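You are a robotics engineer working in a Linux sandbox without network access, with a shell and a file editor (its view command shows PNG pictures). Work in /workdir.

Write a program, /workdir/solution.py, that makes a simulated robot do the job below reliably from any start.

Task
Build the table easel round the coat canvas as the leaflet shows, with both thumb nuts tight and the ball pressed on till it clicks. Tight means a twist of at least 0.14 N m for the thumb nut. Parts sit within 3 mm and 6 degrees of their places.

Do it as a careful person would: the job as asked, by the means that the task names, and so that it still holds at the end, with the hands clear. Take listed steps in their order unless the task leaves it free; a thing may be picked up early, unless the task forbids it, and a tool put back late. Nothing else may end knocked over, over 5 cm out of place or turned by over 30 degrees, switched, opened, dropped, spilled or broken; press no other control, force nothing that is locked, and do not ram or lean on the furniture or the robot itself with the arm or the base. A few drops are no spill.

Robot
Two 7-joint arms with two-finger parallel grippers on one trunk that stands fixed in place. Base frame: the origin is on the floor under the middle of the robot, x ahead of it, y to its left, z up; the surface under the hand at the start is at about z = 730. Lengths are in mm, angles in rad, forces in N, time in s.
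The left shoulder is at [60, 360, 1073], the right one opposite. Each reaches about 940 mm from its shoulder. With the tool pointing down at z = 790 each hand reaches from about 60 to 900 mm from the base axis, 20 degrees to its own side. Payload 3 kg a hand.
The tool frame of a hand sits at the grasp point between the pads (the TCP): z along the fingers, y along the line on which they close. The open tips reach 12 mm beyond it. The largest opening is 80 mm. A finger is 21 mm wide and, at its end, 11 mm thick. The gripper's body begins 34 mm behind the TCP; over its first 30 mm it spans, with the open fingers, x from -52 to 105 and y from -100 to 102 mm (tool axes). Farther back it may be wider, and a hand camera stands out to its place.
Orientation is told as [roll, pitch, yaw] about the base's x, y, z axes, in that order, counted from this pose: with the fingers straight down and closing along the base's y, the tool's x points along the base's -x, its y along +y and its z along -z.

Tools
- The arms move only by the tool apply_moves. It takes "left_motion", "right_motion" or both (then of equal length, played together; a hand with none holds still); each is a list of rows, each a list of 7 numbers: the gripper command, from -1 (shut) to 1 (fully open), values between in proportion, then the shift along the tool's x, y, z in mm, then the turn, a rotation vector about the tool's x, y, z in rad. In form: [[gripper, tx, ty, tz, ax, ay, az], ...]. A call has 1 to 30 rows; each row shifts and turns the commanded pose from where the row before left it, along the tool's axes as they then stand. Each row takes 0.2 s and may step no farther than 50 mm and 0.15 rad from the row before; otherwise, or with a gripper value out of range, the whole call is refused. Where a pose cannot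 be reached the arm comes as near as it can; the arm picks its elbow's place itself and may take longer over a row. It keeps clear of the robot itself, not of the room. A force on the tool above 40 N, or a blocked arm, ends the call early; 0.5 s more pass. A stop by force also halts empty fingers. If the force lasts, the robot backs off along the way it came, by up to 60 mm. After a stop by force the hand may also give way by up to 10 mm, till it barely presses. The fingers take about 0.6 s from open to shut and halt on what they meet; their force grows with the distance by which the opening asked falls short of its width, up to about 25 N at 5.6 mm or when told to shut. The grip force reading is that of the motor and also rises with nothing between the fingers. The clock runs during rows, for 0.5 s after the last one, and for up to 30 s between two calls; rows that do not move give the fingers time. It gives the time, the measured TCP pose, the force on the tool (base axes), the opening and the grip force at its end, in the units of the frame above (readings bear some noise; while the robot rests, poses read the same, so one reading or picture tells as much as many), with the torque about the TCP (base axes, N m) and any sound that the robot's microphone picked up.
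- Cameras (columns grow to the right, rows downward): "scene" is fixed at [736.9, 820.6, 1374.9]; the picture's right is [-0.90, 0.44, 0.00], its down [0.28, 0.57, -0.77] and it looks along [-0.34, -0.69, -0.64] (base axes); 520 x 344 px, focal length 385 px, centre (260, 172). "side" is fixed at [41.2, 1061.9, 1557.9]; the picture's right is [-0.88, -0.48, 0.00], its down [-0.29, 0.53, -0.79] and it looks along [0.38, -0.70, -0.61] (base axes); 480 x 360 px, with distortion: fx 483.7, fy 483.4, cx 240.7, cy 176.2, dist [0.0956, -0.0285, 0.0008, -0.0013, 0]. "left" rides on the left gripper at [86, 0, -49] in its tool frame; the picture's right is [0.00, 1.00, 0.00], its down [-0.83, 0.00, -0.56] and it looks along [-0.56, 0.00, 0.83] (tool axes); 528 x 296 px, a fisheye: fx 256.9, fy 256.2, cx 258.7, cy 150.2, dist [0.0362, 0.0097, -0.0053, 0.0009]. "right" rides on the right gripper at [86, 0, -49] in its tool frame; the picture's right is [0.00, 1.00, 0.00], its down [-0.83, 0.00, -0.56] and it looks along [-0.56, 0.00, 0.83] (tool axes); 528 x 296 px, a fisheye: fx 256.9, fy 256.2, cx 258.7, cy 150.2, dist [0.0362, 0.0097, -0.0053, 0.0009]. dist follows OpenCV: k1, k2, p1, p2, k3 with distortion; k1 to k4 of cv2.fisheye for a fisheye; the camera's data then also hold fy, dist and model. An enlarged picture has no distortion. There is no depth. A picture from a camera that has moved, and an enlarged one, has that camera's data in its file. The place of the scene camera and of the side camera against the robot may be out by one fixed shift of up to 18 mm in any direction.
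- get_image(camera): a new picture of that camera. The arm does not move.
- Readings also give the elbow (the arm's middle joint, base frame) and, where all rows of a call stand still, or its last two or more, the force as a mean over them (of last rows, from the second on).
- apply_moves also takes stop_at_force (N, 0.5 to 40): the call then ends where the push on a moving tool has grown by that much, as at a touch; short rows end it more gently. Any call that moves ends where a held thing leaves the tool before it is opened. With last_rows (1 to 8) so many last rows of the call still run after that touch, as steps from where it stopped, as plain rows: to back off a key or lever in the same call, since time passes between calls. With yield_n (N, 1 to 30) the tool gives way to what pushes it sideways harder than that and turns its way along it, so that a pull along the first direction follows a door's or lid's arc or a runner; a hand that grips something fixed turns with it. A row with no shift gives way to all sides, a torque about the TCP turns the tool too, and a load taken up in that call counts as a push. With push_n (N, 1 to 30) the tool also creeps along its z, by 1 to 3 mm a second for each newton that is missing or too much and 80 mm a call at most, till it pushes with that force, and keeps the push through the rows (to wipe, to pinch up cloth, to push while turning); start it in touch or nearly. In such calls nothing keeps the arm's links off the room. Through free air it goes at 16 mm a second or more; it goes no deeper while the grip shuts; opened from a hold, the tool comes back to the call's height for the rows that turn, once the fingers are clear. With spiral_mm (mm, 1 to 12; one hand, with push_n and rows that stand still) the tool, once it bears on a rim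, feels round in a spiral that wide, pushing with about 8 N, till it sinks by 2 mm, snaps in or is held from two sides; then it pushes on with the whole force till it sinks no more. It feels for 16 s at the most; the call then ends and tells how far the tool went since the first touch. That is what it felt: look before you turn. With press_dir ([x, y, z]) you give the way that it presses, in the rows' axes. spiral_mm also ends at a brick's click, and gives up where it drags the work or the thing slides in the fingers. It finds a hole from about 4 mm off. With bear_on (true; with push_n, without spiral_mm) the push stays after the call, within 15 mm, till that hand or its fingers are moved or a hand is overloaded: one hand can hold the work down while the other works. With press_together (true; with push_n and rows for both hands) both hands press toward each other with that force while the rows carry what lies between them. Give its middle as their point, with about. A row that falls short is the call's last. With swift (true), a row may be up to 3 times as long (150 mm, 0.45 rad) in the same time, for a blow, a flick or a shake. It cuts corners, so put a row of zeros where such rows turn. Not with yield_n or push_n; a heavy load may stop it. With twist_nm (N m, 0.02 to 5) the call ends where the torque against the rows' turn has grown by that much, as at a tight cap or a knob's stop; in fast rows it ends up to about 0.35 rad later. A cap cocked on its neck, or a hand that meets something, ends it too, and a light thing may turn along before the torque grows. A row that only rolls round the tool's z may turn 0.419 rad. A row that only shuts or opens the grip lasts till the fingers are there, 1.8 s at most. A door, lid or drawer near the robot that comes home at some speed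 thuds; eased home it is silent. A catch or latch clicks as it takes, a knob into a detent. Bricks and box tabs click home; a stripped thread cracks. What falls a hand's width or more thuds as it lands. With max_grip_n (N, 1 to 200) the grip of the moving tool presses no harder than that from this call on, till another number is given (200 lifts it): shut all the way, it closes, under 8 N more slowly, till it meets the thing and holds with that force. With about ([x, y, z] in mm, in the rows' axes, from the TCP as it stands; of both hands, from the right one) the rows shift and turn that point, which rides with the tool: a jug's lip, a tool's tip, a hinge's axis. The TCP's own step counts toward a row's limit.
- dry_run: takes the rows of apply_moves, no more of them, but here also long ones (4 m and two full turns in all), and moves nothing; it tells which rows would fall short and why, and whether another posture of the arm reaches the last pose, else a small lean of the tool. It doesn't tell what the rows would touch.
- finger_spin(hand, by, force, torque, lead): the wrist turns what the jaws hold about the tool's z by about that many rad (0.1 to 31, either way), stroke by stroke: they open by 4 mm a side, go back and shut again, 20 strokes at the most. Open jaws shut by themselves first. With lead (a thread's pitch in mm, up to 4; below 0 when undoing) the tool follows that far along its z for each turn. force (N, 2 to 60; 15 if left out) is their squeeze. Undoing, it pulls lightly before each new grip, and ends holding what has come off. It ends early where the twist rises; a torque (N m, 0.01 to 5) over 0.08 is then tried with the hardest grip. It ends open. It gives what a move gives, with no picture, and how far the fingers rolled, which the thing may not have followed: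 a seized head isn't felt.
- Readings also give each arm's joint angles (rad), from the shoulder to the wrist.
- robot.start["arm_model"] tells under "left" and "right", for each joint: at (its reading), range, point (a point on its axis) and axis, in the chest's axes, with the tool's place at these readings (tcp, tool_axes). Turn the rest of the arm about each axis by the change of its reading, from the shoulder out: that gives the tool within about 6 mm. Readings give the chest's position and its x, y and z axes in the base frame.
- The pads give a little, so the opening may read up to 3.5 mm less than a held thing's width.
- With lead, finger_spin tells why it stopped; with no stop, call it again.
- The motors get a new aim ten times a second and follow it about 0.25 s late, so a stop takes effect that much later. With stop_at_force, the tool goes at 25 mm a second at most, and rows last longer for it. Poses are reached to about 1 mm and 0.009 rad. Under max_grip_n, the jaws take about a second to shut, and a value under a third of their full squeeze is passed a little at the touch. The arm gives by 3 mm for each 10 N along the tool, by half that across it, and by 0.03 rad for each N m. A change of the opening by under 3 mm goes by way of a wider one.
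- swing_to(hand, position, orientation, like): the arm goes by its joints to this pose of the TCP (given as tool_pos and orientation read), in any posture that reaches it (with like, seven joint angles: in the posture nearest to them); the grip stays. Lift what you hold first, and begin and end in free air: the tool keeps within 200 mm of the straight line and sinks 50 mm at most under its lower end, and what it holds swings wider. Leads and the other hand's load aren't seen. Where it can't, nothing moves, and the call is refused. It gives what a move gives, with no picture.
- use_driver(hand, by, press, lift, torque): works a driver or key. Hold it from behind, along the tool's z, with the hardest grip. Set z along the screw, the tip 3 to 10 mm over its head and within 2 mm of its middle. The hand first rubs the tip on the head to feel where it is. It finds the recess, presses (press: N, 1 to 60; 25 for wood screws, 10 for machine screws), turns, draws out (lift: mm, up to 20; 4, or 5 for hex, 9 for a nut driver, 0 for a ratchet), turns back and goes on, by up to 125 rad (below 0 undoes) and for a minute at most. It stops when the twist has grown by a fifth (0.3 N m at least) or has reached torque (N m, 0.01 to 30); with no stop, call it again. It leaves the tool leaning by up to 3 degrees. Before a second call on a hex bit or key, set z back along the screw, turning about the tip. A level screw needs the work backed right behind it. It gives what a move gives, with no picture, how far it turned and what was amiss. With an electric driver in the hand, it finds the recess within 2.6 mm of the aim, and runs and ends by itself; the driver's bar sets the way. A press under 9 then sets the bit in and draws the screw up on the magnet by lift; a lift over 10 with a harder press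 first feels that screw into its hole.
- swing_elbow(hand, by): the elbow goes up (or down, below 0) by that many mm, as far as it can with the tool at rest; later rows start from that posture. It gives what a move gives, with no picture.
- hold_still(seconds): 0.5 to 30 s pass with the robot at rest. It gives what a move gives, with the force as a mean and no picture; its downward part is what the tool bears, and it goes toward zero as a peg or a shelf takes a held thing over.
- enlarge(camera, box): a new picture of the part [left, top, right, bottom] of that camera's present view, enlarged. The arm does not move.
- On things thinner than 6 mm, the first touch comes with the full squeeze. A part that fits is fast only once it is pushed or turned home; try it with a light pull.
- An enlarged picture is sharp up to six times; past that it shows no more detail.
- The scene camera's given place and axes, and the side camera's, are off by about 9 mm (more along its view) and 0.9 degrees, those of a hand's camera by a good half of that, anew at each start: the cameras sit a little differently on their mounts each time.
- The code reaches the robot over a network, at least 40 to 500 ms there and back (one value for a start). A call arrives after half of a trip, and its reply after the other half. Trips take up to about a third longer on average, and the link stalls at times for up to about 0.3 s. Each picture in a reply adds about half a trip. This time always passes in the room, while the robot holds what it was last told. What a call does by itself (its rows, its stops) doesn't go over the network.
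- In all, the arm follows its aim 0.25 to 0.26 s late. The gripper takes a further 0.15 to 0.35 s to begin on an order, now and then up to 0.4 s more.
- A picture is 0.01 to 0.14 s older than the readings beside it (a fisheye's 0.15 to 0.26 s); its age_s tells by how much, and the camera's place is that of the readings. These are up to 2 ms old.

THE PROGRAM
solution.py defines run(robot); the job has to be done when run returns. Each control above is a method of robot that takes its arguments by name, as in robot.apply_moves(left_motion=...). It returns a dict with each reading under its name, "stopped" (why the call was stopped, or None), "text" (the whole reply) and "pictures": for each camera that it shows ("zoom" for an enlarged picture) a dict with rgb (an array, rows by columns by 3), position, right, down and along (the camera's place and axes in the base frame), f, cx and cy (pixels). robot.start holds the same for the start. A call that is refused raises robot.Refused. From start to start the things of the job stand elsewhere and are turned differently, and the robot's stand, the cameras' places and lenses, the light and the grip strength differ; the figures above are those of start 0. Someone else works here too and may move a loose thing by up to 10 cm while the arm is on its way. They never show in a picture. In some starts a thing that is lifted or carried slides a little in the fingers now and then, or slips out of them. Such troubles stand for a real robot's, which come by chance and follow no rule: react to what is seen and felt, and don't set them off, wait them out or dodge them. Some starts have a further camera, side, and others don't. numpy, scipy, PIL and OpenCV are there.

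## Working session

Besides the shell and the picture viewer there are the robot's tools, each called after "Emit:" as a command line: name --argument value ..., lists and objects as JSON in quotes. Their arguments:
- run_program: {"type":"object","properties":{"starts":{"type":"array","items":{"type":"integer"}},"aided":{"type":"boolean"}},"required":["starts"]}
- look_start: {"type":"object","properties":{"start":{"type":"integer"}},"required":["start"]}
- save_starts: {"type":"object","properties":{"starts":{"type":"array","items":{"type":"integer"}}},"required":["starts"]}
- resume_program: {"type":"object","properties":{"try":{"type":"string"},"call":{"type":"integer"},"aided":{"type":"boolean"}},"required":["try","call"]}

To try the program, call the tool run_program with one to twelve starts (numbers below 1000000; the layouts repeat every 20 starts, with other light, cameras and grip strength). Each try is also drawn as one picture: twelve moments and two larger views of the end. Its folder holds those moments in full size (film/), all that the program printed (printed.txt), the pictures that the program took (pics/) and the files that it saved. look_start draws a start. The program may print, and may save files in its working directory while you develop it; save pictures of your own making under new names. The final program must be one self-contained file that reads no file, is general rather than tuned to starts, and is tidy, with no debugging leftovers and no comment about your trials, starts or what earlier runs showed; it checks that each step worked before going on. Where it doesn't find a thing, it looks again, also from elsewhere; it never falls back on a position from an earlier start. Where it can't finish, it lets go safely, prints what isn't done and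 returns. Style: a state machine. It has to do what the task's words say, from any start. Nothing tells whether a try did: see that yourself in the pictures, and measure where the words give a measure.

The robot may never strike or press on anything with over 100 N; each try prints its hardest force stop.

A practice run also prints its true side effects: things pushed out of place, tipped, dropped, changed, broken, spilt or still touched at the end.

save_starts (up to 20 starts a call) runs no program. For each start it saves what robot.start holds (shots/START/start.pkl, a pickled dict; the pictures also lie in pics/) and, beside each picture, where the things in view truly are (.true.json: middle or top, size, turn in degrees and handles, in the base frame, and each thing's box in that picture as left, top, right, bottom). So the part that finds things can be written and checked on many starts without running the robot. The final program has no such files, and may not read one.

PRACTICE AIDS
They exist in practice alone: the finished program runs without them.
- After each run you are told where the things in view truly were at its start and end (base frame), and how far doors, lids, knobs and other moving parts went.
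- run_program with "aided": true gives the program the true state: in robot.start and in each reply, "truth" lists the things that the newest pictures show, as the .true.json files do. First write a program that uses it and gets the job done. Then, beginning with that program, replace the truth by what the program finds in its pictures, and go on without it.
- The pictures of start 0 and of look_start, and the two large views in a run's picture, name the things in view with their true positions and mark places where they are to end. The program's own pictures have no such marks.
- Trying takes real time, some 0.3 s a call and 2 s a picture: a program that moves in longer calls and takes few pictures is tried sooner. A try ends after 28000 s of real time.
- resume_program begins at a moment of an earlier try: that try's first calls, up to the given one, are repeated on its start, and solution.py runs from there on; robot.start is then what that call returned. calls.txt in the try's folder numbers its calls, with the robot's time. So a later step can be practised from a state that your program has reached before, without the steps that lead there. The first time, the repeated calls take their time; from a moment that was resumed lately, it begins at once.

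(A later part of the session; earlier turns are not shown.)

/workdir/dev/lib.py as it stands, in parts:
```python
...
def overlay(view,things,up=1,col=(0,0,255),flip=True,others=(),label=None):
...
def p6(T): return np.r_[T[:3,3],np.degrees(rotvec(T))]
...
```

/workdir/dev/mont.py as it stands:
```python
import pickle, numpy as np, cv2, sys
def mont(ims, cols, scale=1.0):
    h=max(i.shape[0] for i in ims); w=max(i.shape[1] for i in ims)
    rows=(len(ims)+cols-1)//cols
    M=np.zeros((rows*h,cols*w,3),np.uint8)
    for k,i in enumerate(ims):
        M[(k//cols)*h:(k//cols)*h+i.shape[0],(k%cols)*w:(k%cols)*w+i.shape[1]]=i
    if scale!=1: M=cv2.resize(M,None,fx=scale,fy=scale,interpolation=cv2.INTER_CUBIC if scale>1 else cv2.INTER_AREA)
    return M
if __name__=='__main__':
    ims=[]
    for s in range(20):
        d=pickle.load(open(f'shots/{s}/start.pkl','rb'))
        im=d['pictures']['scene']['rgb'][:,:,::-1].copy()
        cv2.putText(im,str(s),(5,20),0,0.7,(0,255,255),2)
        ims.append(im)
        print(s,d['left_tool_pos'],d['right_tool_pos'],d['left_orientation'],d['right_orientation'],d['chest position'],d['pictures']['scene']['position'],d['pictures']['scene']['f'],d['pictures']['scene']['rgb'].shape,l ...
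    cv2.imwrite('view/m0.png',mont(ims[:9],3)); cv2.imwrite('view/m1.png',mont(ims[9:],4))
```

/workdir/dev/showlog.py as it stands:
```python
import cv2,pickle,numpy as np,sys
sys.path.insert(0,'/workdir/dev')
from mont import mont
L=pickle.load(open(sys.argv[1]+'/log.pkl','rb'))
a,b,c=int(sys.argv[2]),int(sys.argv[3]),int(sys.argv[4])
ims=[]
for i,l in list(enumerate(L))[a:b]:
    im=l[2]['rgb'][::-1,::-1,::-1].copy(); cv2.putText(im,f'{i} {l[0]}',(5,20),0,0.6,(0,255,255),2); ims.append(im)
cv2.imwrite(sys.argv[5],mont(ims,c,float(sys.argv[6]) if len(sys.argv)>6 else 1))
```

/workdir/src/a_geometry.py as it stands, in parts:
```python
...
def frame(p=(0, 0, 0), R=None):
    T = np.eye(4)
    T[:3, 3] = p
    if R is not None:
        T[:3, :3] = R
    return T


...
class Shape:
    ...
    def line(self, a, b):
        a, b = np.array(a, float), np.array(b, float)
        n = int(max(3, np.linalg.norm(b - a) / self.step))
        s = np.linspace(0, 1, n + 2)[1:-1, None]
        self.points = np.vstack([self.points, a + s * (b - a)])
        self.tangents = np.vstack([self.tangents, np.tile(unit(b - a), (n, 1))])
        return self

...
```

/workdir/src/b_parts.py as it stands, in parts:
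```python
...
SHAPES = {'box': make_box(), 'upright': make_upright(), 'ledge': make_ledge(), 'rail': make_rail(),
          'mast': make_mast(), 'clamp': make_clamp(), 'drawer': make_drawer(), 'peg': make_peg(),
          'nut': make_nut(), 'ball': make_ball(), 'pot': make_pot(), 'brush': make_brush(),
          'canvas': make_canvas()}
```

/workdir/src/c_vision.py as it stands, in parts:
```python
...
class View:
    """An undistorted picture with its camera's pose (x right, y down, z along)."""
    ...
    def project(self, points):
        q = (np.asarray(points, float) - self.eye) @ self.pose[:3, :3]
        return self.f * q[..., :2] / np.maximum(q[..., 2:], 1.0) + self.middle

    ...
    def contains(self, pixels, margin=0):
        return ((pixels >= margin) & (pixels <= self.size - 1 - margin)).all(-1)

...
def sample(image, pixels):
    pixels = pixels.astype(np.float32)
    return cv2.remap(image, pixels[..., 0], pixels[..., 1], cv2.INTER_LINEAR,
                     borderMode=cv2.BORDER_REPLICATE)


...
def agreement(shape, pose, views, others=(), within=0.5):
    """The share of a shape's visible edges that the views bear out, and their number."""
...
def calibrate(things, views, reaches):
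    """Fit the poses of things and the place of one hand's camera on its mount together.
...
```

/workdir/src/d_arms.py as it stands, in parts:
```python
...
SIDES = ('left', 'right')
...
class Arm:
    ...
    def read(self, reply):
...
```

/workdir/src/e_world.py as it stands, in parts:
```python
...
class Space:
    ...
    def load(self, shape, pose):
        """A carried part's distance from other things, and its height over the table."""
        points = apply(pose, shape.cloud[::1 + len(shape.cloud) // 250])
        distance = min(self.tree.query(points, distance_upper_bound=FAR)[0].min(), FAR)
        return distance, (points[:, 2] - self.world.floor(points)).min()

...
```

Emit:
run_program --starts '[0,1,2,3,4,5,6,7,8,9]'

```text
start 0: the program ran to its end; ended at 61 s after 51 calls; force stops 0; side effects: none; picture: runs/008_start0/film.png
truly, at the start (base frame, mm): easel upright middle [415.0, 417.0, 753.0], turned 104.0 degrees; brass peg middle [693.0, -191.0, 750.0], turned 138.0 degrees; easel upright middle [467.0, 417.0, 753.0], turned 104.0 degrees; brass peg middle [481.0, 159.0, 744.0], turned -157.0 degrees; easel ledge middle [559.0, 440.0, 746.0], turned 52.0 degrees; head rail middle [433.0, 218.0, 747.0], turned 82.0 degrees; easel mast middle [675.0, 416.0, 755.0], turned 148.0 degrees; coat canvas middle [670.0, -95.0, 813.0], turned -90.0 degrees; canvas clamp middle [385.0, -29.0, 746.0], turned -111.0 degrees; pencil drawer middle [576.0, -210.0, 746.0], turned -30.0 degrees; blue water pot middle [474.0, -166.0, 753.0], turned 28.0 degrees; short red brush middle [593.0, -45.0, 751.0], turned -180.0 degrees; thumb nut middle [404.0, 110.0, 745.0], turned 21.0 degrees; thumb nut middle [382.0, -263.0, 737.0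], turned 48.0 degrees; ball finial middle [795.0, -88.0, 742.0], turned 169.0 degrees; easel box middle [587.0, 180.0, 770.0], turned -90.0 degrees
truly, at the end (base frame, mm): easel upright middle [415.0, 417.0, 753.0], turned 104.0 degrees; brass peg middle [693.0, -191.0, 750.0], turned 138.0 degrees; easel upright middle [467.0, 417.0, 753.0], turned 104.0 degrees; brass peg middle [481.0, 159.0, 744.0], turned -157.0 degrees; easel ledge middle [559.0, 440.0, 746.0], turned 52.0 degrees; head rail middle [433.0, 218.0, 747.0], turned 82.0 degrees; easel mast middle [675.0, 416.0, 755.0], turned 148.0 degrees; coat canvas middle [670.0, -95.0, 813.0], turned -90.0 degrees; canvas clamp middle [385.0, -29.0, 746.0], turned -111.0 degrees; pencil drawer middle [576.0, -210.0, 746.0], turned -30.0 degrees; blue water pot middle [474.0, -166.0, 753.0], turned 28.0 degrees; short red brush middle [593.0, -45.0, 751.0], turned -180.0 degrees; thumb nut middle [404.0, 110.0, 745.0], turned 21.0 degrees; thumb nut middle [382.0, -263.0, 737.0], turned 48.0 degrees; ball finial middle [795.0, -88.0, 742.0], turned 169.0 degrees; easel box middle [587.0, 180.0, 770.0], turned -90.0 degrees

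start 1: the program ran to its end; ended at 66 s after 51 calls; force stops 0; side effects: none; picture: runs/008_start1/film.png
truly, at the start (base frame, mm): easel upright middle [565.0, 217.0, 753.0], turned 109.0 degrees; brass peg middle [580.0, -75.0, 744.0], turned 44.0 degrees; easel upright middle [617.0, 217.0, 753.0], turned 109.0 degrees; brass peg middle [493.0, -176.0, 750.0], turned -5.0 degrees; easel ledge middle [687.0, 215.0, 746.0], turned -90.0 degrees; head rail middle [766.0, 253.0, 747.0], turned -99.0 degrees; easel mast middle [825.0, 216.0, 755.0], turned 159.0 degrees; coat canvas middle [820.0, -295.0, 813.0], turned -90.0 degrees; canvas clamp middle [635.0, -414.0, 738.0], turned -128.0 degrees; pencil drawer middle [613.0, -175.0, 749.0], turned -90.0 degrees; blue water pot middle [511.0, -38.0, 750.0], turned -121.0 degrees; short red brush middle [743.0, -245.0, 751.0], turned -180.0 degrees; thumb nut middle [775.0, -340.0, 745.0], turned -173.0 degrees; thumb nut middle [687.0, -410.0, 737.0], turned 179.0 degrees; ball finial middle [715.0, -141.0, 750.0], turned 2.0 degrees; easel box middle [738.0, -20.0, 770.0], turned -90.0 degrees
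truly, at the end (base frame, mm): easel upright middle [565.0, 217.0, 753.0], turned 109.0 degrees; brass peg middle [580.0, -75.0, 744.0], turned 44.0 degrees; easel upright middle [617.0, 217.0, 753.0], turned 109.0 degrees; brass peg middle [493.0, -176.0, 750.0], turned -5.0 degrees; easel ledge middle [687.0, 215.0, 746.0], turned -90.0 degrees; head rail middle [766.0, 253.0, 747.0], turned -99.0 degrees; easel mast middle [825.0, 216.0, 755.0], turned 159.0 degrees; coat canvas middle [820.0, -295.0, 813.0], turned -90.0 degrees; canvas clamp middle [635.0, -414.0, 738.0], turned -128.0 degrees; pencil drawer middle [613.0, -175.0, 749.0], turned -90.0 degrees; blue water pot middle [511.0, -38.0, 750.0], turned -121.0 degrees; short red brush middle [743.0, -245.0, 751.0], turned -180.0 degrees; thumb nut middle [775.0, -340.0, 745.0], turned -173.0 degrees; thumb nut middle [687.0, -410.0, 737.0], turned 179.0 degrees; ball finial middle [715.0, -141.0, 750.0], turned 2.0 degrees; easel box middle [738.0, -20.0, 770.0], turned -90.0 degrees

start 2: the program ran to its end; ended at 65 s after 51 calls; force stops 0; side effects: none; picture: runs/008_start2/film.png
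truly, at the start (base frame, mm): easel upright middle [515.0, 217.0, 753.0], turned 106.0 degrees; brass peg middle [516.0, -238.0, 745.0], turned -150.0 degrees; easel upright middle [567.0, 217.0, 753.0], turned 106.0 degrees; brass peg middle [515.0, -362.0, 744.0], turned 1.0 degrees; easel ledge middle [637.0, 215.0, 746.0], turned -90.0 degrees; head rail middle [712.0, 173.0, 747.0], turned 97.0 degrees; easel mast middle [775.0, 216.0, 755.0], turned 154.0 degrees; coat canvas middle [770.0, -295.0, 813.0], turned -90.0 degrees; canvas clamp middle [719.0, -401.0, 738.0], turned 99.0 degrees; pencil drawer middle [536.0, -10.0, 749.0], turned 169.0 degrees; blue water pot middle [455.0, -322.0, 749.0], turned 16.0 degrees; short red brush middle [693.0, -245.0, 751.0], turned -180.0 degrees; thumb nut middle [611.0, -438.0, 737.0], turned -18.0 degrees; thumb nut middle [820.0, -300.0, 740.0], turned -17.0 degrees; ball finial middle [653.0, -361.0, 750.0], turned -20.0 degrees; easel box middle [688.0, -20.0, 770.0], turned -90.0 degrees
truly, at the end (base frame, mm): easel upright middle [515.0, 217.0, 753.0], turned 106.0 degrees; brass peg middle [516.0, -238.0, 745.0], turned -150.0 degrees; easel upright middle [567.0, 217.0, 753.0], turned 106.0 degrees; brass peg middle [515.0, -362.0, 744.0], turned 1.0 degrees; easel ledge middle [637.0, 215.0, 746.0], turned -90.0 degrees; head rail middle [712.0, 173.0, 747.0], turned 97.0 degrees; easel mast middle [775.0, 216.0, 755.0], turned 154.0 degrees; coat canvas middle [770.0, -295.0, 813.0], turned -90.0 degrees; canvas clamp middle [719.0, -401.0, 738.0], turned 99.0 degrees; pencil drawer middle [536.0, -10.0, 749.0], turned 169.0 degrees; blue water pot middle [455.0, -322.0, 749.0], turned 16.0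 degrees; short red brush middle [693.0, -245.0, 751.0], turned -180.0 degrees; thumb nut middle [611.0, -438.0, 737.0], turned -18.0 degrees; thumb nut middle [820.0, -300.0, 740.0], turned -17.0 degrees; ball finial middle [653.0, -361.0, 750.0], turned -20.0 degrees; easel box middle [688.0, -20.0, 770.0], turned -90.0 degrees

start 3: the program ran to its end; ended at 69 s after 51 calls; force stops 0; side effects: none; picture: runs/008_start3/film.png
truly, at the start (base frame, mm): easel upright middle [465.0, 367.0, 753.0], turned 109.0 degrees; brass peg middle [807.0, -103.0, 750.0], turned -29.0 degrees; easel upright middle [517.0, 367.0, 753.0], turned 109.0 degrees; brass peg middle [400.0, -22.0, 750.0], turned -147.0 degrees; easel ledge middle [587.0, 365.0, 746.0], turned -90.0 degrees; head rail middle [665.0, 365.0, 747.0], turned -90.0 degrees; easel mast middle [725.0, 366.0, 755.0], turned 162.0 degrees; coat canvas middle [720.0, -145.0, 813.0], turned -90.0 degrees; canvas clamp middle [786.0, -188.0, 742.0], turned 123.0 degrees; pencil drawer middle [445.0, 197.0, 749.0], turned -1.0 degrees; blue water pot middle [452.0, -241.0, 745.0], turned -53.0 degrees; short red brush middle [643.0, -95.0, 751.0], turned -180.0 degrees; thumb nut middle [543.0, 2.0, 745.0], turned 171.0 degrees; thumb nut middle [641.0, -233.0, 741.0], turned 179.0 degrees; ball finial middle [477.0, 31.0, 750.0], turned 151.0 degrees; easel box middle [638.0, 130.0, 770.0], turned -90.0 degrees
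truly, at the end (base frame, mm): easel upright middle [465.0, 367.0, 753.0], turned 109.0 degrees; brass peg middle [807.0, -103.0, 750.0], turned -29.0 degrees; easel upright middle [517.0, 367.0, 753.0], turned 109.0 degrees; brass peg middle [400.0, -22.0, 750.0], turned -147.0 degrees; easel ledge middle [587.0, 365.0, 746.0], turned -90.0 degrees; head rail middle [665.0, 365.0, 747.0], turned -90.0 degrees; easel mast middle [725.0, 366.0, 755.0], turned 162.0 degrees; coat canvas middle [720.0, -145.0, 813.0], turned -90.0 degrees; canvas clamp middle [786.0, -188.0, 742.0], turned 123.0 degrees; pencil drawer middle [445.0, 197.0, 749.0], turned -1.0 degrees; blue water pot middle [452.0, -241.0, 745.0], turned -53.0 degrees; short red brush middle [643.0, -95.0, 751.0], turned -180.0 degrees; thumb nut middle [543.0, 2.0, 745.0], turned 171.0 degrees; thumb nut middle [641.0, -233.0, 741.0], turned 179.0 degrees; ball finial middle [477.0, 31.0, 750.0], turned 151.0 degrees; easel box middle [638.0, 130.0, 770.0], turned -90.0 degrees

start 4: the program ran to its end; ended at 57 s after 51 calls; force stops 0; side effects: none; picture: runs/008_start4/film.png
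truly, at the start (base frame, mm): easel upright middle [515.0, 317.0, 753.0], turned 108.0 degrees; brass peg middle [534.0, -48.0, 744.0], turned -114.0 degrees; easel upright middle [567.0, 317.0, 753.0], turned 108.0 degrees; brass peg middle [440.0, -237.0, 750.0], turned 45.0 degrees; easel ledge middle [641.0, 294.0, 746.0], turned -80.0 degrees; head rail middle [715.0, 315.0, 747.0], turned -90.0 degrees; easel mast middle [775.0, 316.0, 755.0], turned 154.0 degrees; coat canvas middle [770.0, -195.0, 813.0], turned -90.0 degrees; canvas clamp middle [828.0, -253.0, 742.0], turned 136.0 degrees; pencil drawer middle [506.0, 19.0, 749.0], turned 98.0 degrees; blue water pot middle [647.0, -129.0, 753.0], turned 25.0 degrees; short red brush middle [693.0, -145.0, 751.0], turned -180.0 degrees; thumb nut middle [605.0, -321.0, 737.0], turned -148.0 degrees; thumb nut middle [578.0, -247.0, 745.0], turned 30.0 degrees; ball finial middle [683.0, -246.0, 750.0], turned 91.0 degrees; easel box middle [687.0, 80.0, 770.0], turned -90.0 degrees
truly, at the end (base frame, mm): easel upright middle [515.0, 317.0, 753.0], turned 108.0 degrees; brass peg middle [534.0, -48.0, 744.0], turned -114.0 degrees; easel upright middle [567.0, 317.0, 753.0], turned 108.0 degrees; brass peg middle [440.0, -237.0, 750.0], turned 45.0 degrees; easel ledge middle [641.0, 294.0, 746.0], turned -80.0 degrees; head rail middle [715.0, 315.0, 747.0], turned -90.0 degrees; easel mast middle [775.0, 316.0, 755.0], turned 154.0 degrees; coat canvas middle [770.0, -195.0, 813.0], turned -90.0 degrees; canvas clamp middle [828.0, -253.0, 742.0], turned 136.0 degrees; pencil drawer middle [506.0, 19.0, 749.0], turned 98.0 degrees; blue water pot middle [647.0, -129.0, 753.0], turned 25.0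 degrees; short red brush middle [693.0, -145.0, 751.0], turned -180.0 degrees; thumb nut middle [605.0, -321.0, 737.0], turned -148.0 degrees; thumb nut middle [578.0, -247.0, 745.0], turned 30.0 degrees; ball finial middle [683.0, -246.0, 750.0], turned 91.0 degrees; easel box middle [687.0, 80.0, 770.0], turned -90.0 degrees

start 5: the program ran to its end; ended at 58 s after 51 calls; force stops 0; side effects: none; picture: runs/008_start5/film.png
truly, at the start (base frame, mm): easel upright middle [415.0, 417.0, 753.0], turned 106.0 degrees; brass peg middle [636.0, -98.0, 744.0], turned -138.0 degrees; easel upright middle [467.0, 417.0, 753.0], turned 106.0 degrees; brass peg middle [444.0, -94.0, 744.0], turned 7.0 degrees; easel ledge middle [571.0, 411.0, 746.0], turned -70.0 degrees; head rail middle [756.0, 455.0, 743.0], turned -115.0 degrees; easel mast middle [675.0, 416.0, 755.0], turned 152.0 degrees; coat canvas middle [670.0, -95.0, 813.0], turned -90.0 degrees; canvas clamp middle [459.0, 28.0, 746.0], turned 73.0 degrees; pencil drawer middle [437.0, 201.0, 749.0], turned -29.0 degrees; blue water pot middle [389.0, 24.0, 753.0], turned 165.0 degrees; short red brush middle [593.0, -45.0, 751.0], turned -180.0 degrees; thumb nut middle [722.0, -138.0, 741.0], turned -87.0 degrees; thumb nut middle [475.0, -229.0, 737.0], turned 13.0 degrees; ball finial middle [501.0, -154.0, 750.0], turned 77.0 degrees; easel box middle [587.0, 180.0, 770.0], turned -90.0 degrees
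truly, at the end (base frame, mm): easel upright middle [415.0, 417.0, 753.0], turned 106.0 degrees; brass peg middle [636.0, -98.0, 744.0], turned -138.0 degrees; easel upright middle [467.0, 417.0, 753.0], turned 106.0 degrees; brass peg middle [444.0, -94.0, 744.0], turned 7.0 degrees; easel ledge middle [571.0, 411.0, 746.0], turned -70.0 degrees; head rail middle [756.0, 455.0, 743.0], turned -115.0 degrees; easel mast middle [675.0, 416.0, 755.0], turned 152.0 degrees; coat canvas middle [670.0, -95.0, 813.0], turned -90.0 degrees; canvas clamp middle [459.0, 28.0, 746.0], turned 73.0 degrees; pencil drawer middle [437.0, 201.0, 749.0], turned -29.0 degrees; blue water pot middle [389.0, 24.0, 753.0], turned 165.0 degrees; short red brush middle [593.0, -45.0, 751.0], turned -180.0 degrees; thumb nut middle [722.0, -138.0, 741.0], turned -87.0 degrees; thumb nut middle [475.0, -229.0, 737.0], turned 13.0 degrees; ball finial middle [501.0, -154.0, 750.0], turned 77.0 degrees; easel box middle [587.0, 180.0, 770.0], turned -90.0 degrees

start 6: the program ran to its end; ended at 54 s after 51 calls; force stops 0; side effects: none; picture: runs/008_start6/film.png
truly, at the start (base frame, mm): easel upright middle [515.0, 317.0, 753.0], turned 108.0 degrees; brass peg middle [636.0, -240.0, 744.0], turned -66.0 degrees; easel upright middle [567.0, 317.0, 753.0], turned 108.0 degrees; brass peg middle [794.0, -5.0, 744.0], turned 65.0 degrees; easel ledge middle [637.0, 315.0, 746.0], turned -90.0 degrees; head rail middle [715.0, 315.0, 747.0], turned -90.0 degrees; easel mast middle [775.0, 316.0, 755.0], turned 155.0 degrees; coat canvas middle [770.0, -195.0, 813.0], turned -90.0 degrees; canvas clamp middle [492.0, -225.0, 746.0], turned 125.0 degrees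; pencil drawer middle [608.0, -350.0, 741.0], turned -47.0 degrees; blue water pot middle [570.0, 37.0, 753.0], turned -107.0 degrees; short red brush middle [693.0, -145.0, 751.0], turned -180.0 degrees; thumb nut middle [489.0, -11.0, 745.0], turned -131.0 degrees; thumb nut middle [643.0, -98.0, 745.0], turned 137.0 degrees; ball finial middle [578.0, -35.0, 750.0], turned -128.0 degrees; easel box middle [687.0, 80.0, 770.0], turned -90.0 degrees
truly, at the end (base frame, mm): easel upright middle [515.0, 317.0, 753.0], turned 108.0 degrees; brass peg middle [636.0, -240.0, 744.0], turned -66.0 degrees; easel upright middle [567.0, 317.0, 753.0], turned 108.0 degrees; brass peg middle [794.0, -5.0, 744.0], turned 65.0 degrees; easel ledge middle [637.0, 315.0, 746.0], turned -90.0 degrees; head rail middle [715.0, 315.0, 747.0], turned -90.0 degrees; easel mast middle [775.0, 316.0, 755.0], turned 155.0 degrees; coat canvas middle [770.0, -195.0, 813.0], turned -90.0 degrees; canvas clamp middle [492.0, -225.0, 746.0], turned 125.0 degrees; pencil drawer middle [608.0, -350.0, 741.0], turned -47.0 degrees; blue water pot middle [570.0, 37.0, 753.0], turned -107.0 degrees; short red brush middle [693.0, -145.0, 751.0], turned -180.0 degrees; thumb nut middle [489.0, -11.0, 745.0], turned -131.0 degrees; thumb nut middle [643.0, -98.0, 745.0], turned 137.0 degrees; ball finial middle [578.0, -35.0, 750.0], turned -128.0 degrees; easel box middle [687.0, 80.0, 770.0], turned -90.0 degrees

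start 7: the program ran to its end; ended at 56 s after 51 calls; force stops 0; side effects: none; picture: runs/008_start7/film.png
truly, at the start (base frame, mm): easel upright middle [515.0, 367.0, 753.0], turned 107.0 degrees; brass peg middle [462.0, -256.0, 750.0], turned -177.0 degrees; easel upright middle [567.0, 367.0, 753.0], turned 107.0 degrees; brass peg middle [522.0, -269.0, 750.0], turned 30.0 degrees; easel ledge middle [713.0, 439.0, 746.0], turned -80.0 degrees; head rail middle [516.0, 164.0, 747.0], turned 93.0 degrees; easel mast middle [775.0, 366.0, 755.0], turned 156.0 degrees; coat canvas middle [770.0, -145.0, 813.0], turned -90.0 degrees; canvas clamp middle [658.0, 268.0, 746.0], turned -102.0 degrees; pencil drawer middle [563.0, -25.0, 749.0], turned -90.0 degrees; blue water pot middle [473.0, -180.0, 753.0], turned 29.0 degrees; short red brush middle [693.0, -95.0, 751.0], turned -180.0 degrees; thumb nut middle [848.0, -150.0, 737.0], turned 58.0 degrees; thumb nut middle [674.0, -279.0, 737.0], turned -88.0 degrees; ball finial middle [603.0, -91.0, 750.0], turned 134.0 degrees; easel box middle [687.0, 130.0, 770.0], turned -90.0 degrees
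truly, at the end (base frame, mm): easel upright middle [515.0, 367.0, 753.0], turned 107.0 degrees; brass peg middle [462.0, -256.0, 750.0], turned -177.0 degrees; easel upright middle [567.0, 367.0, 753.0], turned 107.0 degrees; brass peg middle [522.0, -269.0, 750.0], turned 30.0 degrees; easel ledge middle [713.0, 439.0, 746.0], turned -80.0 degrees; head rail middle [516.0, 164.0, 747.0], turned 93.0 degrees; easel mast middle [775.0, 366.0, 755.0], turned 156.0 degrees; coat canvas middle [770.0, -145.0, 813.0], turned -90.0 degrees; canvas clamp middle [658.0, 268.0, 746.0], turned -102.0 degrees; pencil drawer middle [563.0, -25.0, 749.0], turned -90.0 degrees; blue water pot middle [473.0, -180.0, 753.0], turned 29.0 degrees; short red brush middle [693.0, -95.0, 751.0], turned -180.0 degrees; thumb nut middle [848.0, -150.0, 737.0], turned 58.0 degrees; thumb nut middle [674.0, -279.0, 737.0], turned -88.0 degrees; ball finial middle [603.0, -91.0, 750.0], turned 134.0 degrees; easel box middle [687.0, 130.0, 770.0], turned -90.0 degrees

start 8: the program ran to its end; ended at 65 s after 51 calls; force stops 0; side effects: none; picture: runs/008_start8/film.png
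truly, at the start (base frame, mm): easel upright middle [515.0, 167.0, 753.0], turned 106.0 degrees; brass peg middle [554.0, -332.0, 744.0], turned 36.0 degrees; easel upright middle [567.0, 167.0, 753.0], turned 106.0 degrees; brass peg middle [719.0, -193.0, 744.0], turned 10.0 degrees; easel ledge middle [637.0, 165.0, 746.0], turned -90.0 degrees; head rail middle [727.0, 236.0, 747.0], turned -78.0 degrees; easel mast middle [775.0, 166.0, 755.0], turned 152.0 degrees; coat canvas middle [770.0, -345.0, 813.0], turned -90.0 degrees; canvas clamp middle [532.0, -27.0, 746.0], turned -177.0 degrees; pencil drawer middle [563.0, -225.0, 749.0], turned -90.0 degrees; blue water pot middle [455.0, -268.0, 749.0], turned 48.0 degrees; short red brush middle [693.0, -295.0, 751.0], turned -180.0 degrees; thumb nut middle [525.0, -81.0, 745.0], turned -147.0 degrees; thumb nut middle [600.0, -332.0, 745.0], turned -95.0 degrees; ball finial middle [862.0, -320.0, 742.0], turned -126.0 degrees; easel box middle [688.0, -70.0, 770.0], turned -90.0 degrees
truly, at the end (base frame, mm): easel upright middle [515.0, 167.0, 753.0], turned 106.0 degrees; brass peg middle [554.0, -332.0, 744.0], turned 36.0 degrees; easel upright middle [567.0, 167.0, 753.0], turned 106.0 degrees; brass peg middle [719.0, -193.0, 744.0], turned 10.0 degrees; easel ledge middle [637.0, 165.0, 746.0], turned -90.0 degrees; head rail middle [727.0, 236.0, 747.0], turned -78.0 degrees; easel mast middle [775.0, 166.0, 755.0], turned 152.0 degrees; coat canvas middle [770.0, -345.0, 813.0], turned -90.0 degrees; canvas clamp middle [532.0, -27.0, 746.0], turned -177.0 degrees; pencil drawer middle [563.0, -225.0, 749.0], turned -90.0 degrees; blue water pot middle [455.0, -268.0, 749.0], turned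 48.0 degrees; short red brush middle [693.0, -295.0, 751.0], turned -180.0 degrees; thumb nut middle [525.0, -81.0, 745.0], turned -147.0 degrees; thumb nut middle [600.0, -332.0, 745.0], turned -95.0 degrees; ball finial middle [862.0, -320.0, 742.0], turned -126.0 degrees; easel box middle [688.0, -70.0, 770.0], turned -90.0 degrees

start 9: the program crashed; ended at 0 s after 0 calls; force stops 0; side effects: none; picture: runs/008_start9/film.png
truly, at the start (base frame, mm): easel upright middle [365.0, 217.0, 753.0], turned 102.0 degrees; brass peg middle [402.0, -362.0, 744.0], turned -29.0 degrees; easel upright middle [417.0, 217.0, 753.0], turned 102.0 degrees; brass peg middle [458.0, -258.0, 744.0], turned 35.0 degrees; easel ledge middle [371.0, 64.0, 746.0], turned -18.0 degrees; head rail middle [614.0, 306.0, 747.0], turned 11.0 degrees; easel mast middle [625.0, 216.0, 755.0], turned 142.0 degrees; coat canvas middle [620.0, -295.0, 813.0], turned -90.0 degrees; canvas clamp middle [700.0, -292.0, 738.0], turned 110.0 degrees; pencil drawer middle [354.0, -203.0, 749.0], turned 116.0 degrees; blue water pot middle [422.0, -494.0, 745.0], turned 139.0 degrees; short red brush middle [543.0, -245.0, 751.0], turned -180.0 degrees; thumb nut middle [357.0, -102.0, 745.0], turned 43.0 degrees; thumb nut middle [428.0, -50.0, 745.0], turned 152.0 degrees; ball finial middle [370.0, -13.0, 750.0], turned 24.0 degrees; easel leaflet middle [818.0, -7.0, 863.0], turned -78.0 degrees
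truly, at the end (base frame, mm): easel upright middle [365.0, 217.0, 753.0], turned 102.0 degrees; brass peg middle [402.0, -362.0, 744.0], turned -29.0 degrees; easel upright middle [417.0, 217.0, 753.0], turned 102.0 degrees; brass peg middle [458.0, -258.0, 744.0], turned 35.0 degrees; easel ledge middle [371.0, 64.0, 746.0], turned -18.0 degrees; head rail middle [614.0, 306.0, 747.0], turned 11.0 degrees; easel mast middle [625.0, 216.0, 755.0], turned 142.0 degrees; coat canvas middle [620.0, -295.0, 813.0], turned -90.0 degrees; canvas clamp middle [700.0, -292.0, 738.0], turned 110.0 degrees; pencil drawer middle [354.0, -203.0, 749.0], turned 116.0 degrees; blue water pot middle [422.0, -494.0, 745.0], turned 139.0 degrees; short red brush middle [543.0, -245.0, 751.0], turned -180.0 degrees; thumb nut middle [357.0, -102.0, 745.0], turned 43.0 degrees; thumb nut middle [428.0, -50.0, 745.0], turned 152.0 degrees; ball finial middle [370.0, -13.0, 750.0], turned 24.0 degrees; easel leaflet middle [818.0, -7.0, 863.0], turned -78.0 degrees
Traceback (most recent call last):
  File "solution.py", line 1036, in run
    b=np.array(T['easel box']['centre']); b[2]=738
               ~^^^^^^^^^^^^^
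KeyError: 'easel box'
```

```bash
cd /workdir && cat runs/008_start1/log.txt runs/008_start0/log.txt; python3 dev/showlog.py runs/008_start1 0 22 6 view/a.png 0.6; tail -3 runs/008_start1/calls.txt
```

```text
left -55 50 [-0.43 -0.43  0.8 ] 0.28 [-0.05  0.    0.08 -0.   -0.06  0.    0.03]
left 0 32 [-0.87 -0.02  0.5 ] 0.27 [-0.11 -0.    0.11 -0.01 -0.09  0.02  0.06]
left 55 50 [-0.43  0.39  0.82] 0.25 [-0.27  0.03  0.35  0.01 -0.24 -0.03  0.12]
left 0 84 [-0.15 -0.06  0.99] 0.26 [-0.07  0.01  0.1  -0.   -0.07 -0.01  0.03]
right -55 50 [-0.42 -0.43  0.8 ] 0.21 [-0.16  0.01  0.2   0.01 -0.12 -0.03  0.07]
right 0 32 [-0.87 -0.03  0.49] 0.25 [ 0.05  0.   -0.05  0.    0.03 -0.01 -0.02]
right 55 50 [-0.43  0.39  0.81] 0.18 [ 0.06  0.   -0.07  0.    0.05  0.   -0.02]
right 0 84 [-0.15 -0.02  0.99] 0.17 [-0.01 -0.01  0.02  0.01 -0.01 -0.01  0.01]
left -55 50 [-0.42 -0.44  0.79] 0.31 [-0.26  0.01  0.28 -0.01 -0.08  0.02  0.07]
left 0 32 [-0.87 -0.02  0.5 ] 0.2 [-0.25  0.    0.25  0.    0.01 -0.01 -0.01]
left 55 50 [-0.43  0.4   0.81] 0.26 [-0.04  0.    0.04 -0.   -0.    0.    0.  ]
left 0 84 [-0.16 -0.02  0.99] 0.31 [-0.1   0.    0.11 -0.   -0.04  0.    0.03]
right -55 50 [-0.43 -0.42  0.8 ] 0.23 [-0.24  0.02  0.28 -0.   -0.16  0.01  0.1 ]
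right 0 32 [-0.87 -0.03  0.5 ] 0.25 [-0.09  0.    0.11 -0.01 -0.07  0.03  0.03]
right 55 50 [-0.43  0.4   0.81] 0.37 [-0.07  0.    0.11 -0.01 -0.08  0.01  0.04]
right 0 84 [-0.16 -0.02  0.99] 0.24 [-0.1   0.01  0.15  0.   -0.1  -0.01  0.05]
49 64.1 s dry_run
50 65.8 s apply_moves
51 66.0 s enlarge
```

View /workdir/view/a.png

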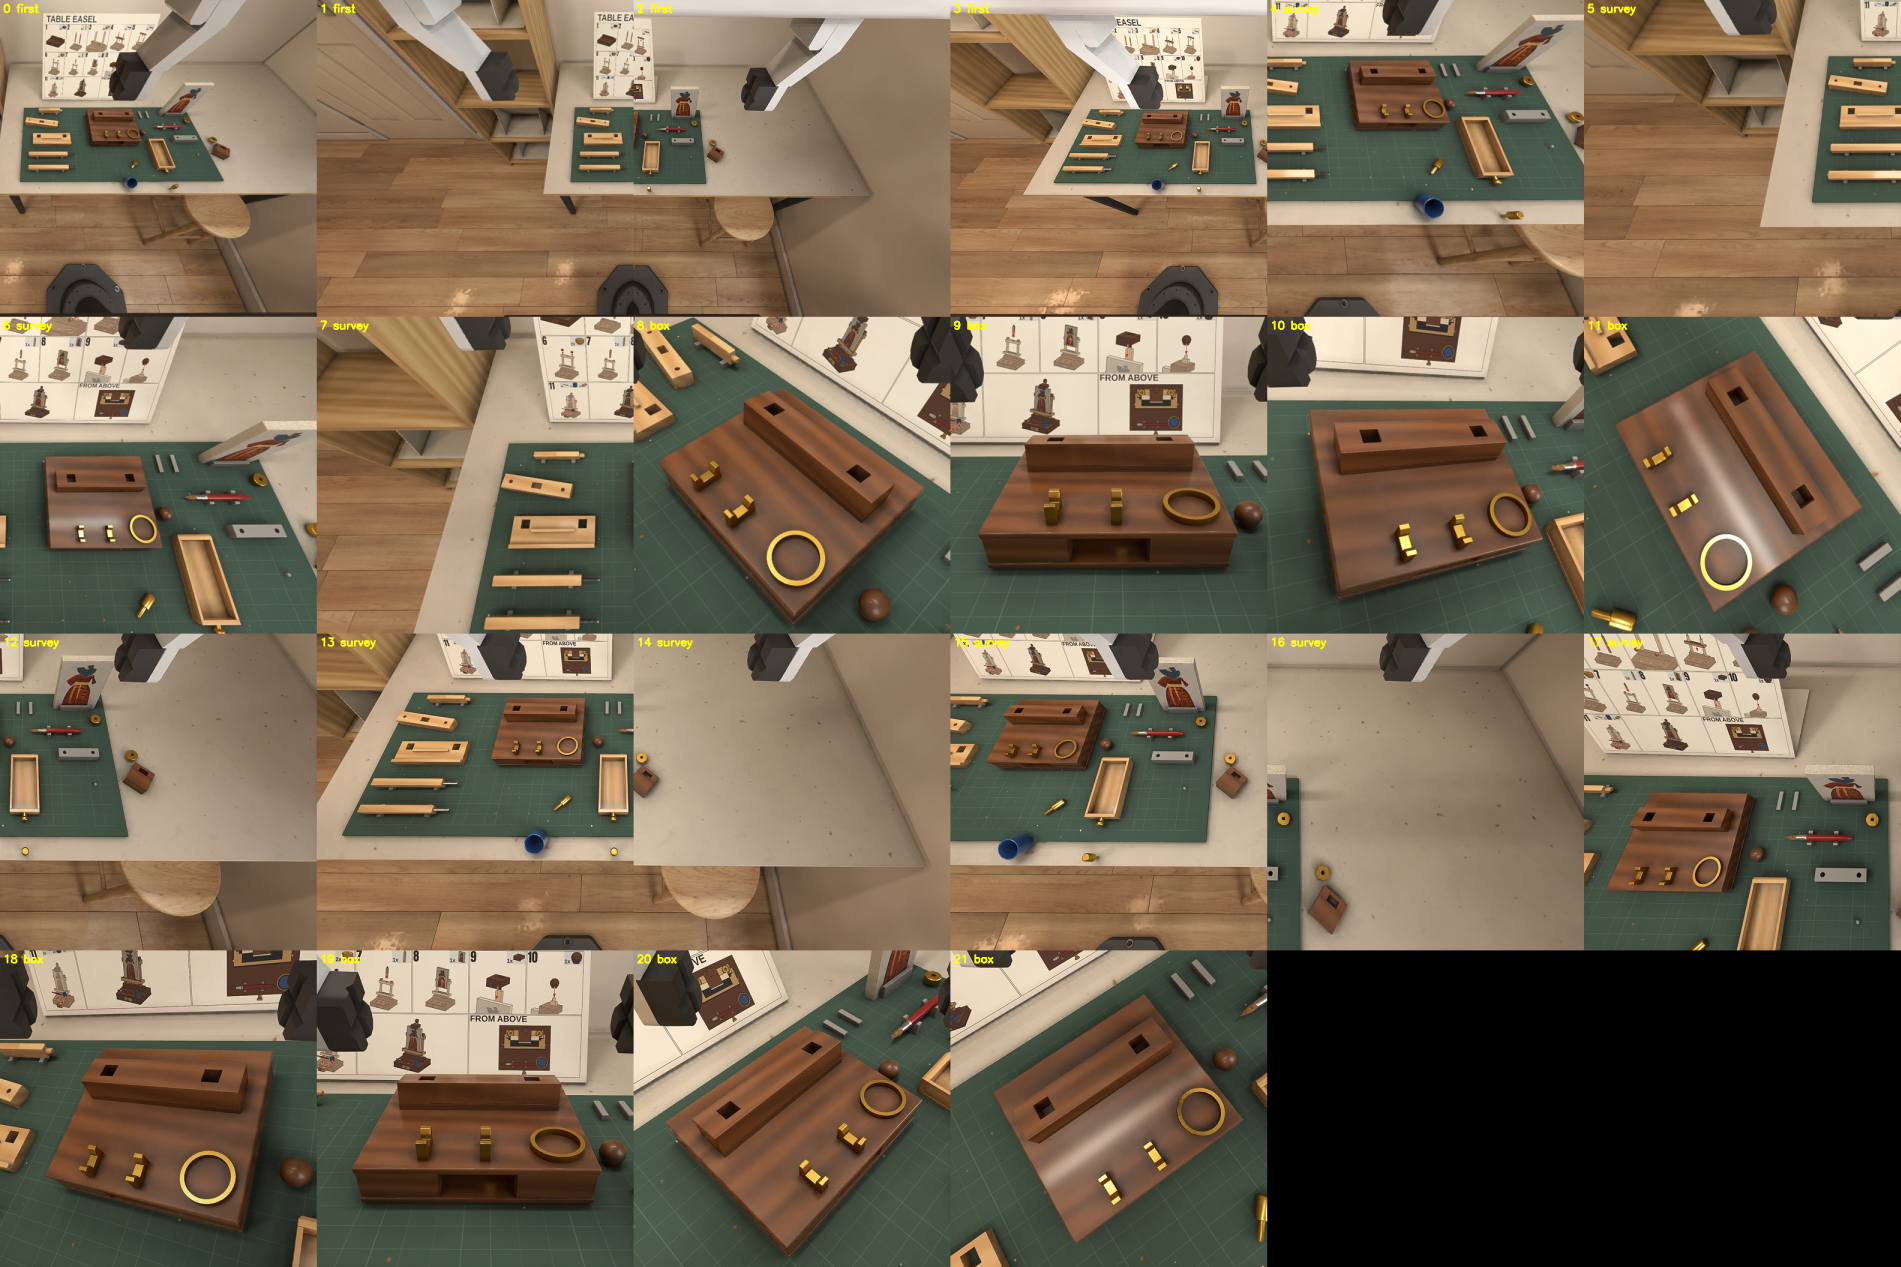

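```bash
cd /workdir && cat >> dev/lib.py <<'E'
def load_views(run):
    out=[]
    for tag,side,p,arms in pickle.load(open(run+'/log.pkl','rb')):
        v=View(p); v.side=side; v.tag=tag
        v.screens=[((finger_shape if s==side else hand_shape)(round(o)),T) for s,(T,o) in zip(SIDES,arms)]
        out.append(v)
    return out
import json,os
def truth(start):
    out=[]
    for f in ('side','left','right','scene'):
        fn=f'/workdir/shots/{start%20}/pics/000_{f}.true.json'
        if os.path.exists(fn):
            for t in json.load(open(fn))['things']:
                if not any(t['name']==o['name'] and t['centre']==o['centre'] for o in out): out.append(t)
    return out
E
python3 - <<'E'
exec(open('dev/lib.py').read())
ims=[]
for s in range(9):
    V=load_views(f'runs/008_start{s}')
    ims+=[overlay(V[i],[],label=str(s)) for i in (1,2,15)]
cv2.imwrite('view/a.png',mont(ims,6,0.58))
E
```

```text
(no output)
```

View /workdir/view/a.png

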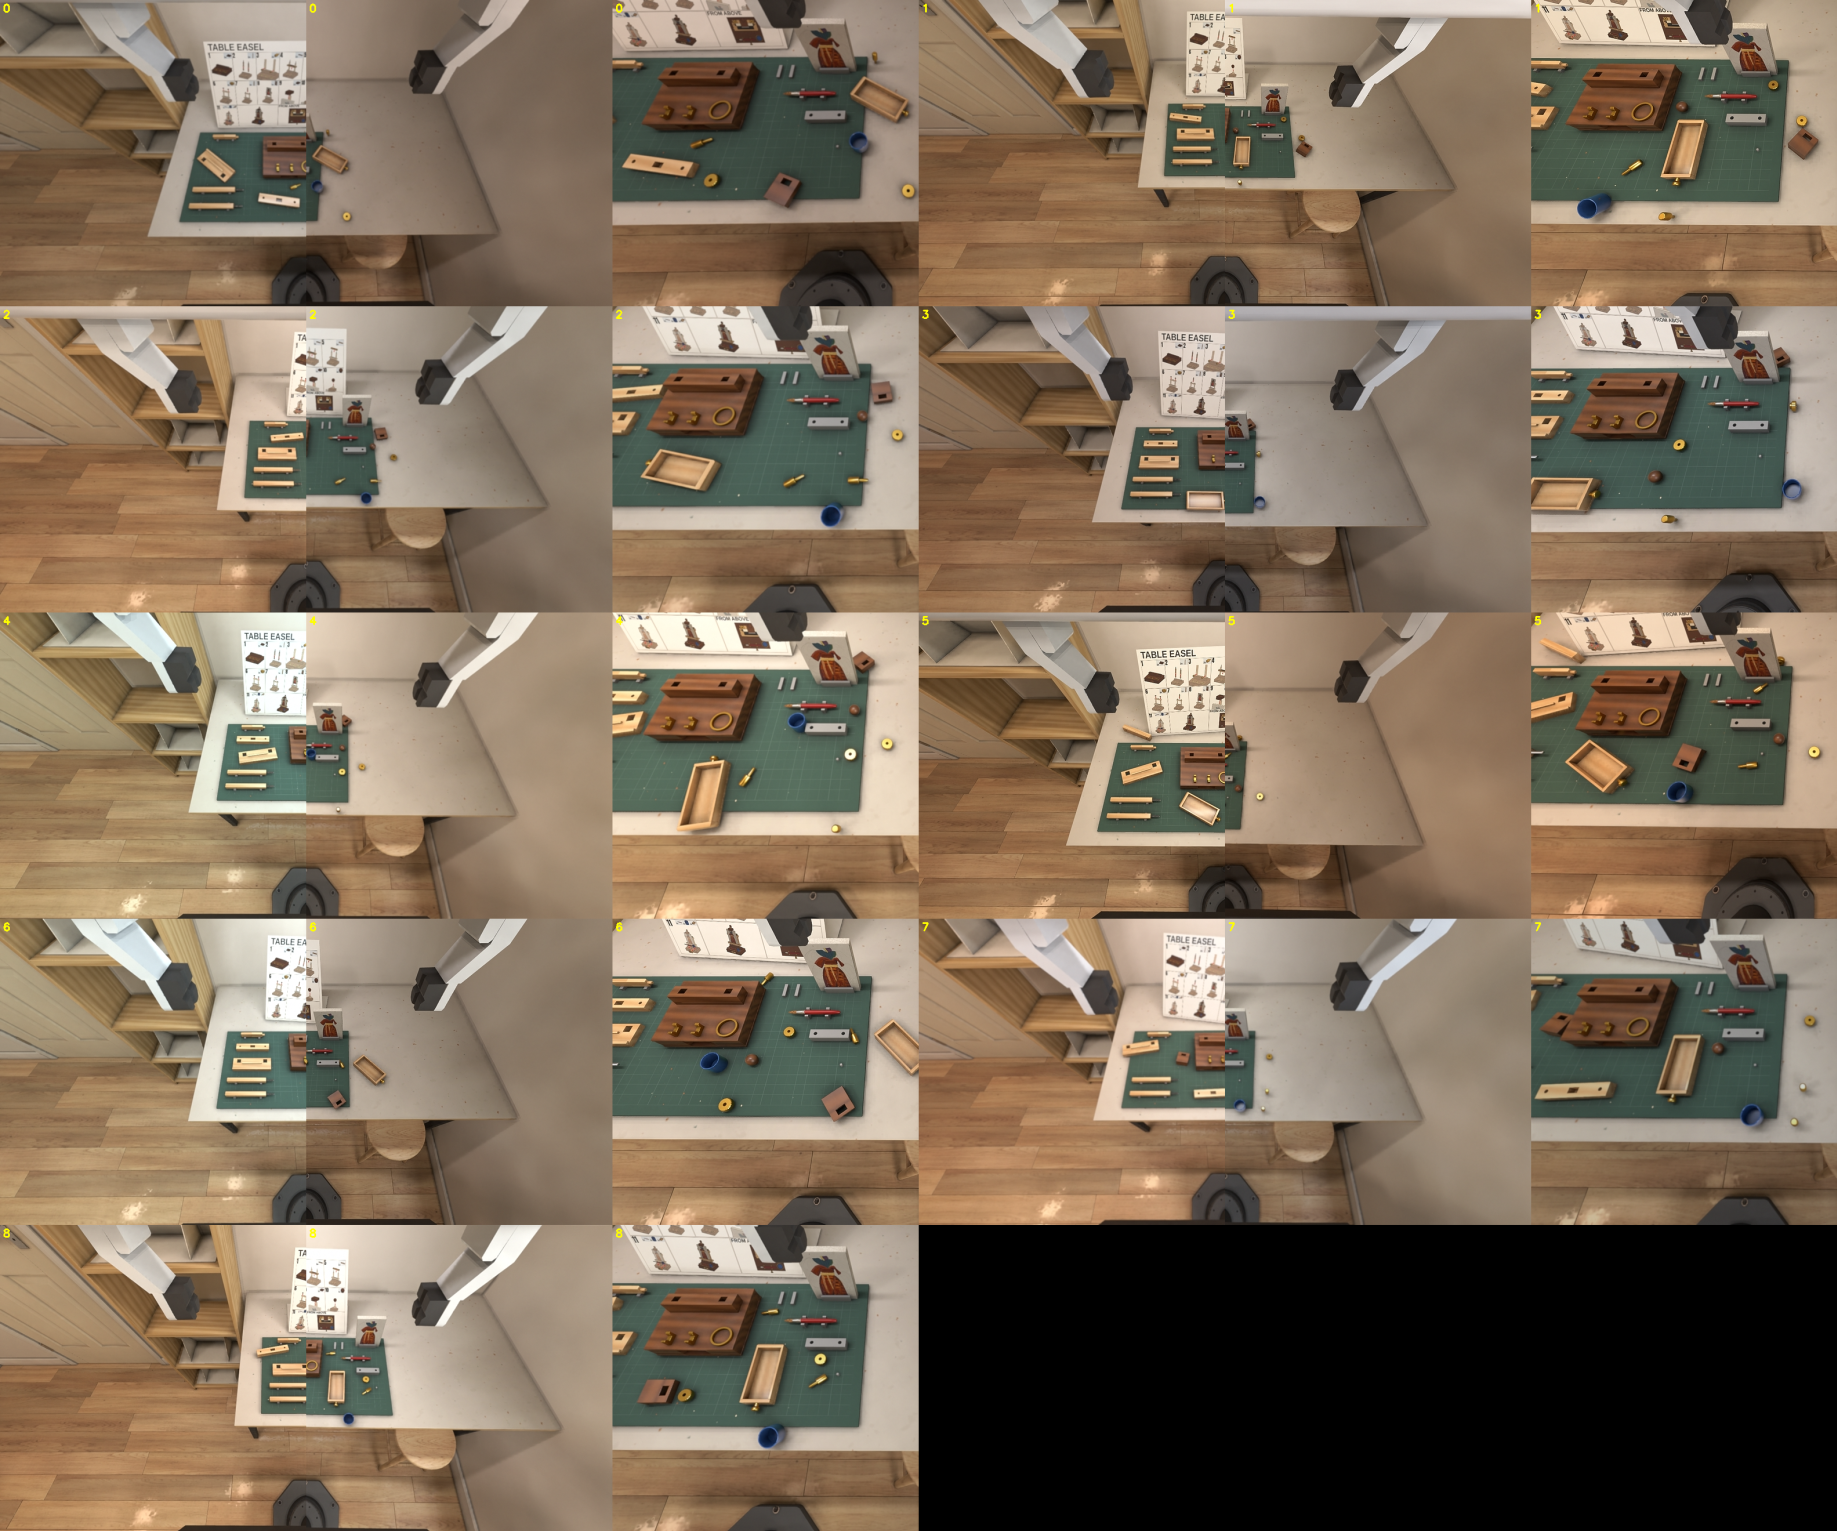

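```bash
cd /workdir && cat >> dev/lib.py <<'E'
def calibrated(start,run=None):
    V=load_views(run or f'runs/008_start{start}')
    b=np.array([t for t in truth(start) if t['name']=='easel box'][0]['centre']); b[2]=738
    out={}
    for side in SIDES:
        vs=[v for v in V if v.side==side and v.tag=='box']
        (P,),C=calibrate([(SHAPES['box'],frame(b))],vs,(10,8,6,4,3,2,1.5,1,1,0.7,0.7))
        for v in V:
            if v.side==side: v.pose=v.given@C
        out[side]=(P,C,agreement(SHAPES['box'],P,vs)[0])
    return V,b,out
E
python3 - <<'E'
exec(open('dev/lib.py').read())
for s in range(9):
    t=time.time(); V,b,o=calibrated(s)
    print(s,*[f'{p6(P)-np.r_[b,0,0,0]} {a:.2f}' for P,C,a in o.values()],p6(o['left'][1]),p6(o['right'][1]),round(time.time()-t,1))
V,b,o=calibrated(8)
m=o['left'][0][:3,3]+(-47.5,0,0)
def ortho(v,xr,yr,z,res):
    xs=np.arange(xr[1],xr[0],-res); ys=np.arange(yr[1],yr[0],-res)
    P=np.stack(np.broadcast_arrays(xs[:,None],ys[None],z),-1)+m
    px=v.project(P); im=sample(v.rgb,px)[:,:,::-1]*v.contains(px)[...,None]
    im=np.ascontiguousarray(im.astype(np.uint8))
    st=100 if res>1 else 20
    for x in range(-1000,1000,st):
        r=int((xr[1]-x)/res); cv2.line(im,(0,r),(8,r),(0,255,255)); cv2.putText(im,str(x),(10,r+4),0,0.4,(0,255,255))
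        c=int((yr[1]-x)/res); cv2.line(im,(c,0),(c,8),(0,255,255)); cv2.putText(im,str(x),(c-12,20),0,0.4,(0,255,255))
    return im
a=mont([ortho(V[i],(-300,800),(-1200,700),-8,2.0) for i in (1,2)],2)
c=mont([ortho(V[i],(-120,200),(-360,-60),0,0.47) for i in (12,17)]+[ortho(V[7],(-160,180),(100,360),0,0.5)],3)
cv2.imwrite('view/a.png',mont([a,c],1))
E
```

```text
0 [ 0.99 -0.58  0.8  -0.16  0.27 -0.28] 0.72 [ 1.01 -0.31  0.01 -0.19  0.17  0.06] 0.75 [ 0.44  3.39 -1.35 -0.12 -0.72  0.31] [ 1.92 -1.13  0.32  0.24 -0.55  0.17] 1.2
1 [-0.31 -0.45  0.06 -0.07 -0.02 -0.3 ] 0.81 [ 1.21 -1.09  2.11  0.21  0.19 -0.78] 0.79 [ 0.69  3.14  5.54  0.33 -0.32  0.51] [ 3.96  7.01 -5.1   0.18 -0.73  0.46] 1.0
2 [-0.53  0.13  1.43 -0.22 -0.04 -0.37] 0.79 [-0.1  -0.33 -0.44 -0.27 -0.05  0.24] 0.75 [ 1.83  6.97 -2.59  0.13 -0.55 -0.22] [ 3.22  1.    3.01  0.14 -0.2  -0.22] 1.0
3 [-1.21 -0.19  0.04 -0.22  0.36 -0.4 ] 0.78 [-0.33 -0.68 -0.15 -0.03  0.13 -0.07] 0.82 [ 7.25 -1.62 -2.04  0.16 -0.05  0.23] [ 3.49  1.5  -5.23 -0.64  0.07  0.32] 1.0
4 [ 0.03 -0.45 -1.36 -0.17  0.27  0.08] 0.78 [ 1.05 -0.29 -0.34  0.18  0.22 -0.64] 0.77 [-0.14 -8.33  3.57  0.07 -0.12 -0.19] [ 3.03  1.24  2.07  0.55 -0.63  0.41] 1.0
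5 [ 1.04  0.21 -0.84  0.28  0.25 -1.52] 0.77 [ 1.03 -3.84  3.87  0.36 -4.59 -1.2 ] 0.45 [-0.39  1.08 -5.53  0.2  -0.43  1.25] [  0.69   0.39 -10.3    1.27   0.34   0.74] 0.8
6 [-1.28 -0.01  1.1   0.36  0.1  -0.83] 0.68 [ 2.    0.14 -2.69  0.06  0.41 -0.84] 0.79 [ 1.15 -0.6   4.96  0.04 -0.2   1.15] [ 3.42 -2.15  1.05  0.54 -0.1   1.05] 0.9
7 [ 2.4  -1.14  1.49 -1.04  0.66  0.87] 0.66 [ 0.27  0.87 -1.02 -1.11  0.08  1.53] 0.62 [ 1.87  5.12 -0.85  0.91 -0.19 -0.82] [-5.43 -0.64  8.31  0.03  0.85 -1.46] 1.1
8 [ 0.1   0.8   1.28 -0.19  0.12 -0.16] 0.79 [-1.11  0.13 -0.8  -0.17  0.06  0.03] 0.78 [-1.65 -0.03 -2.22  0.16  0.26  0.29] [ 1.47  1.74  0.76  0.07 -0.27 -0.2 ] 1.0
```

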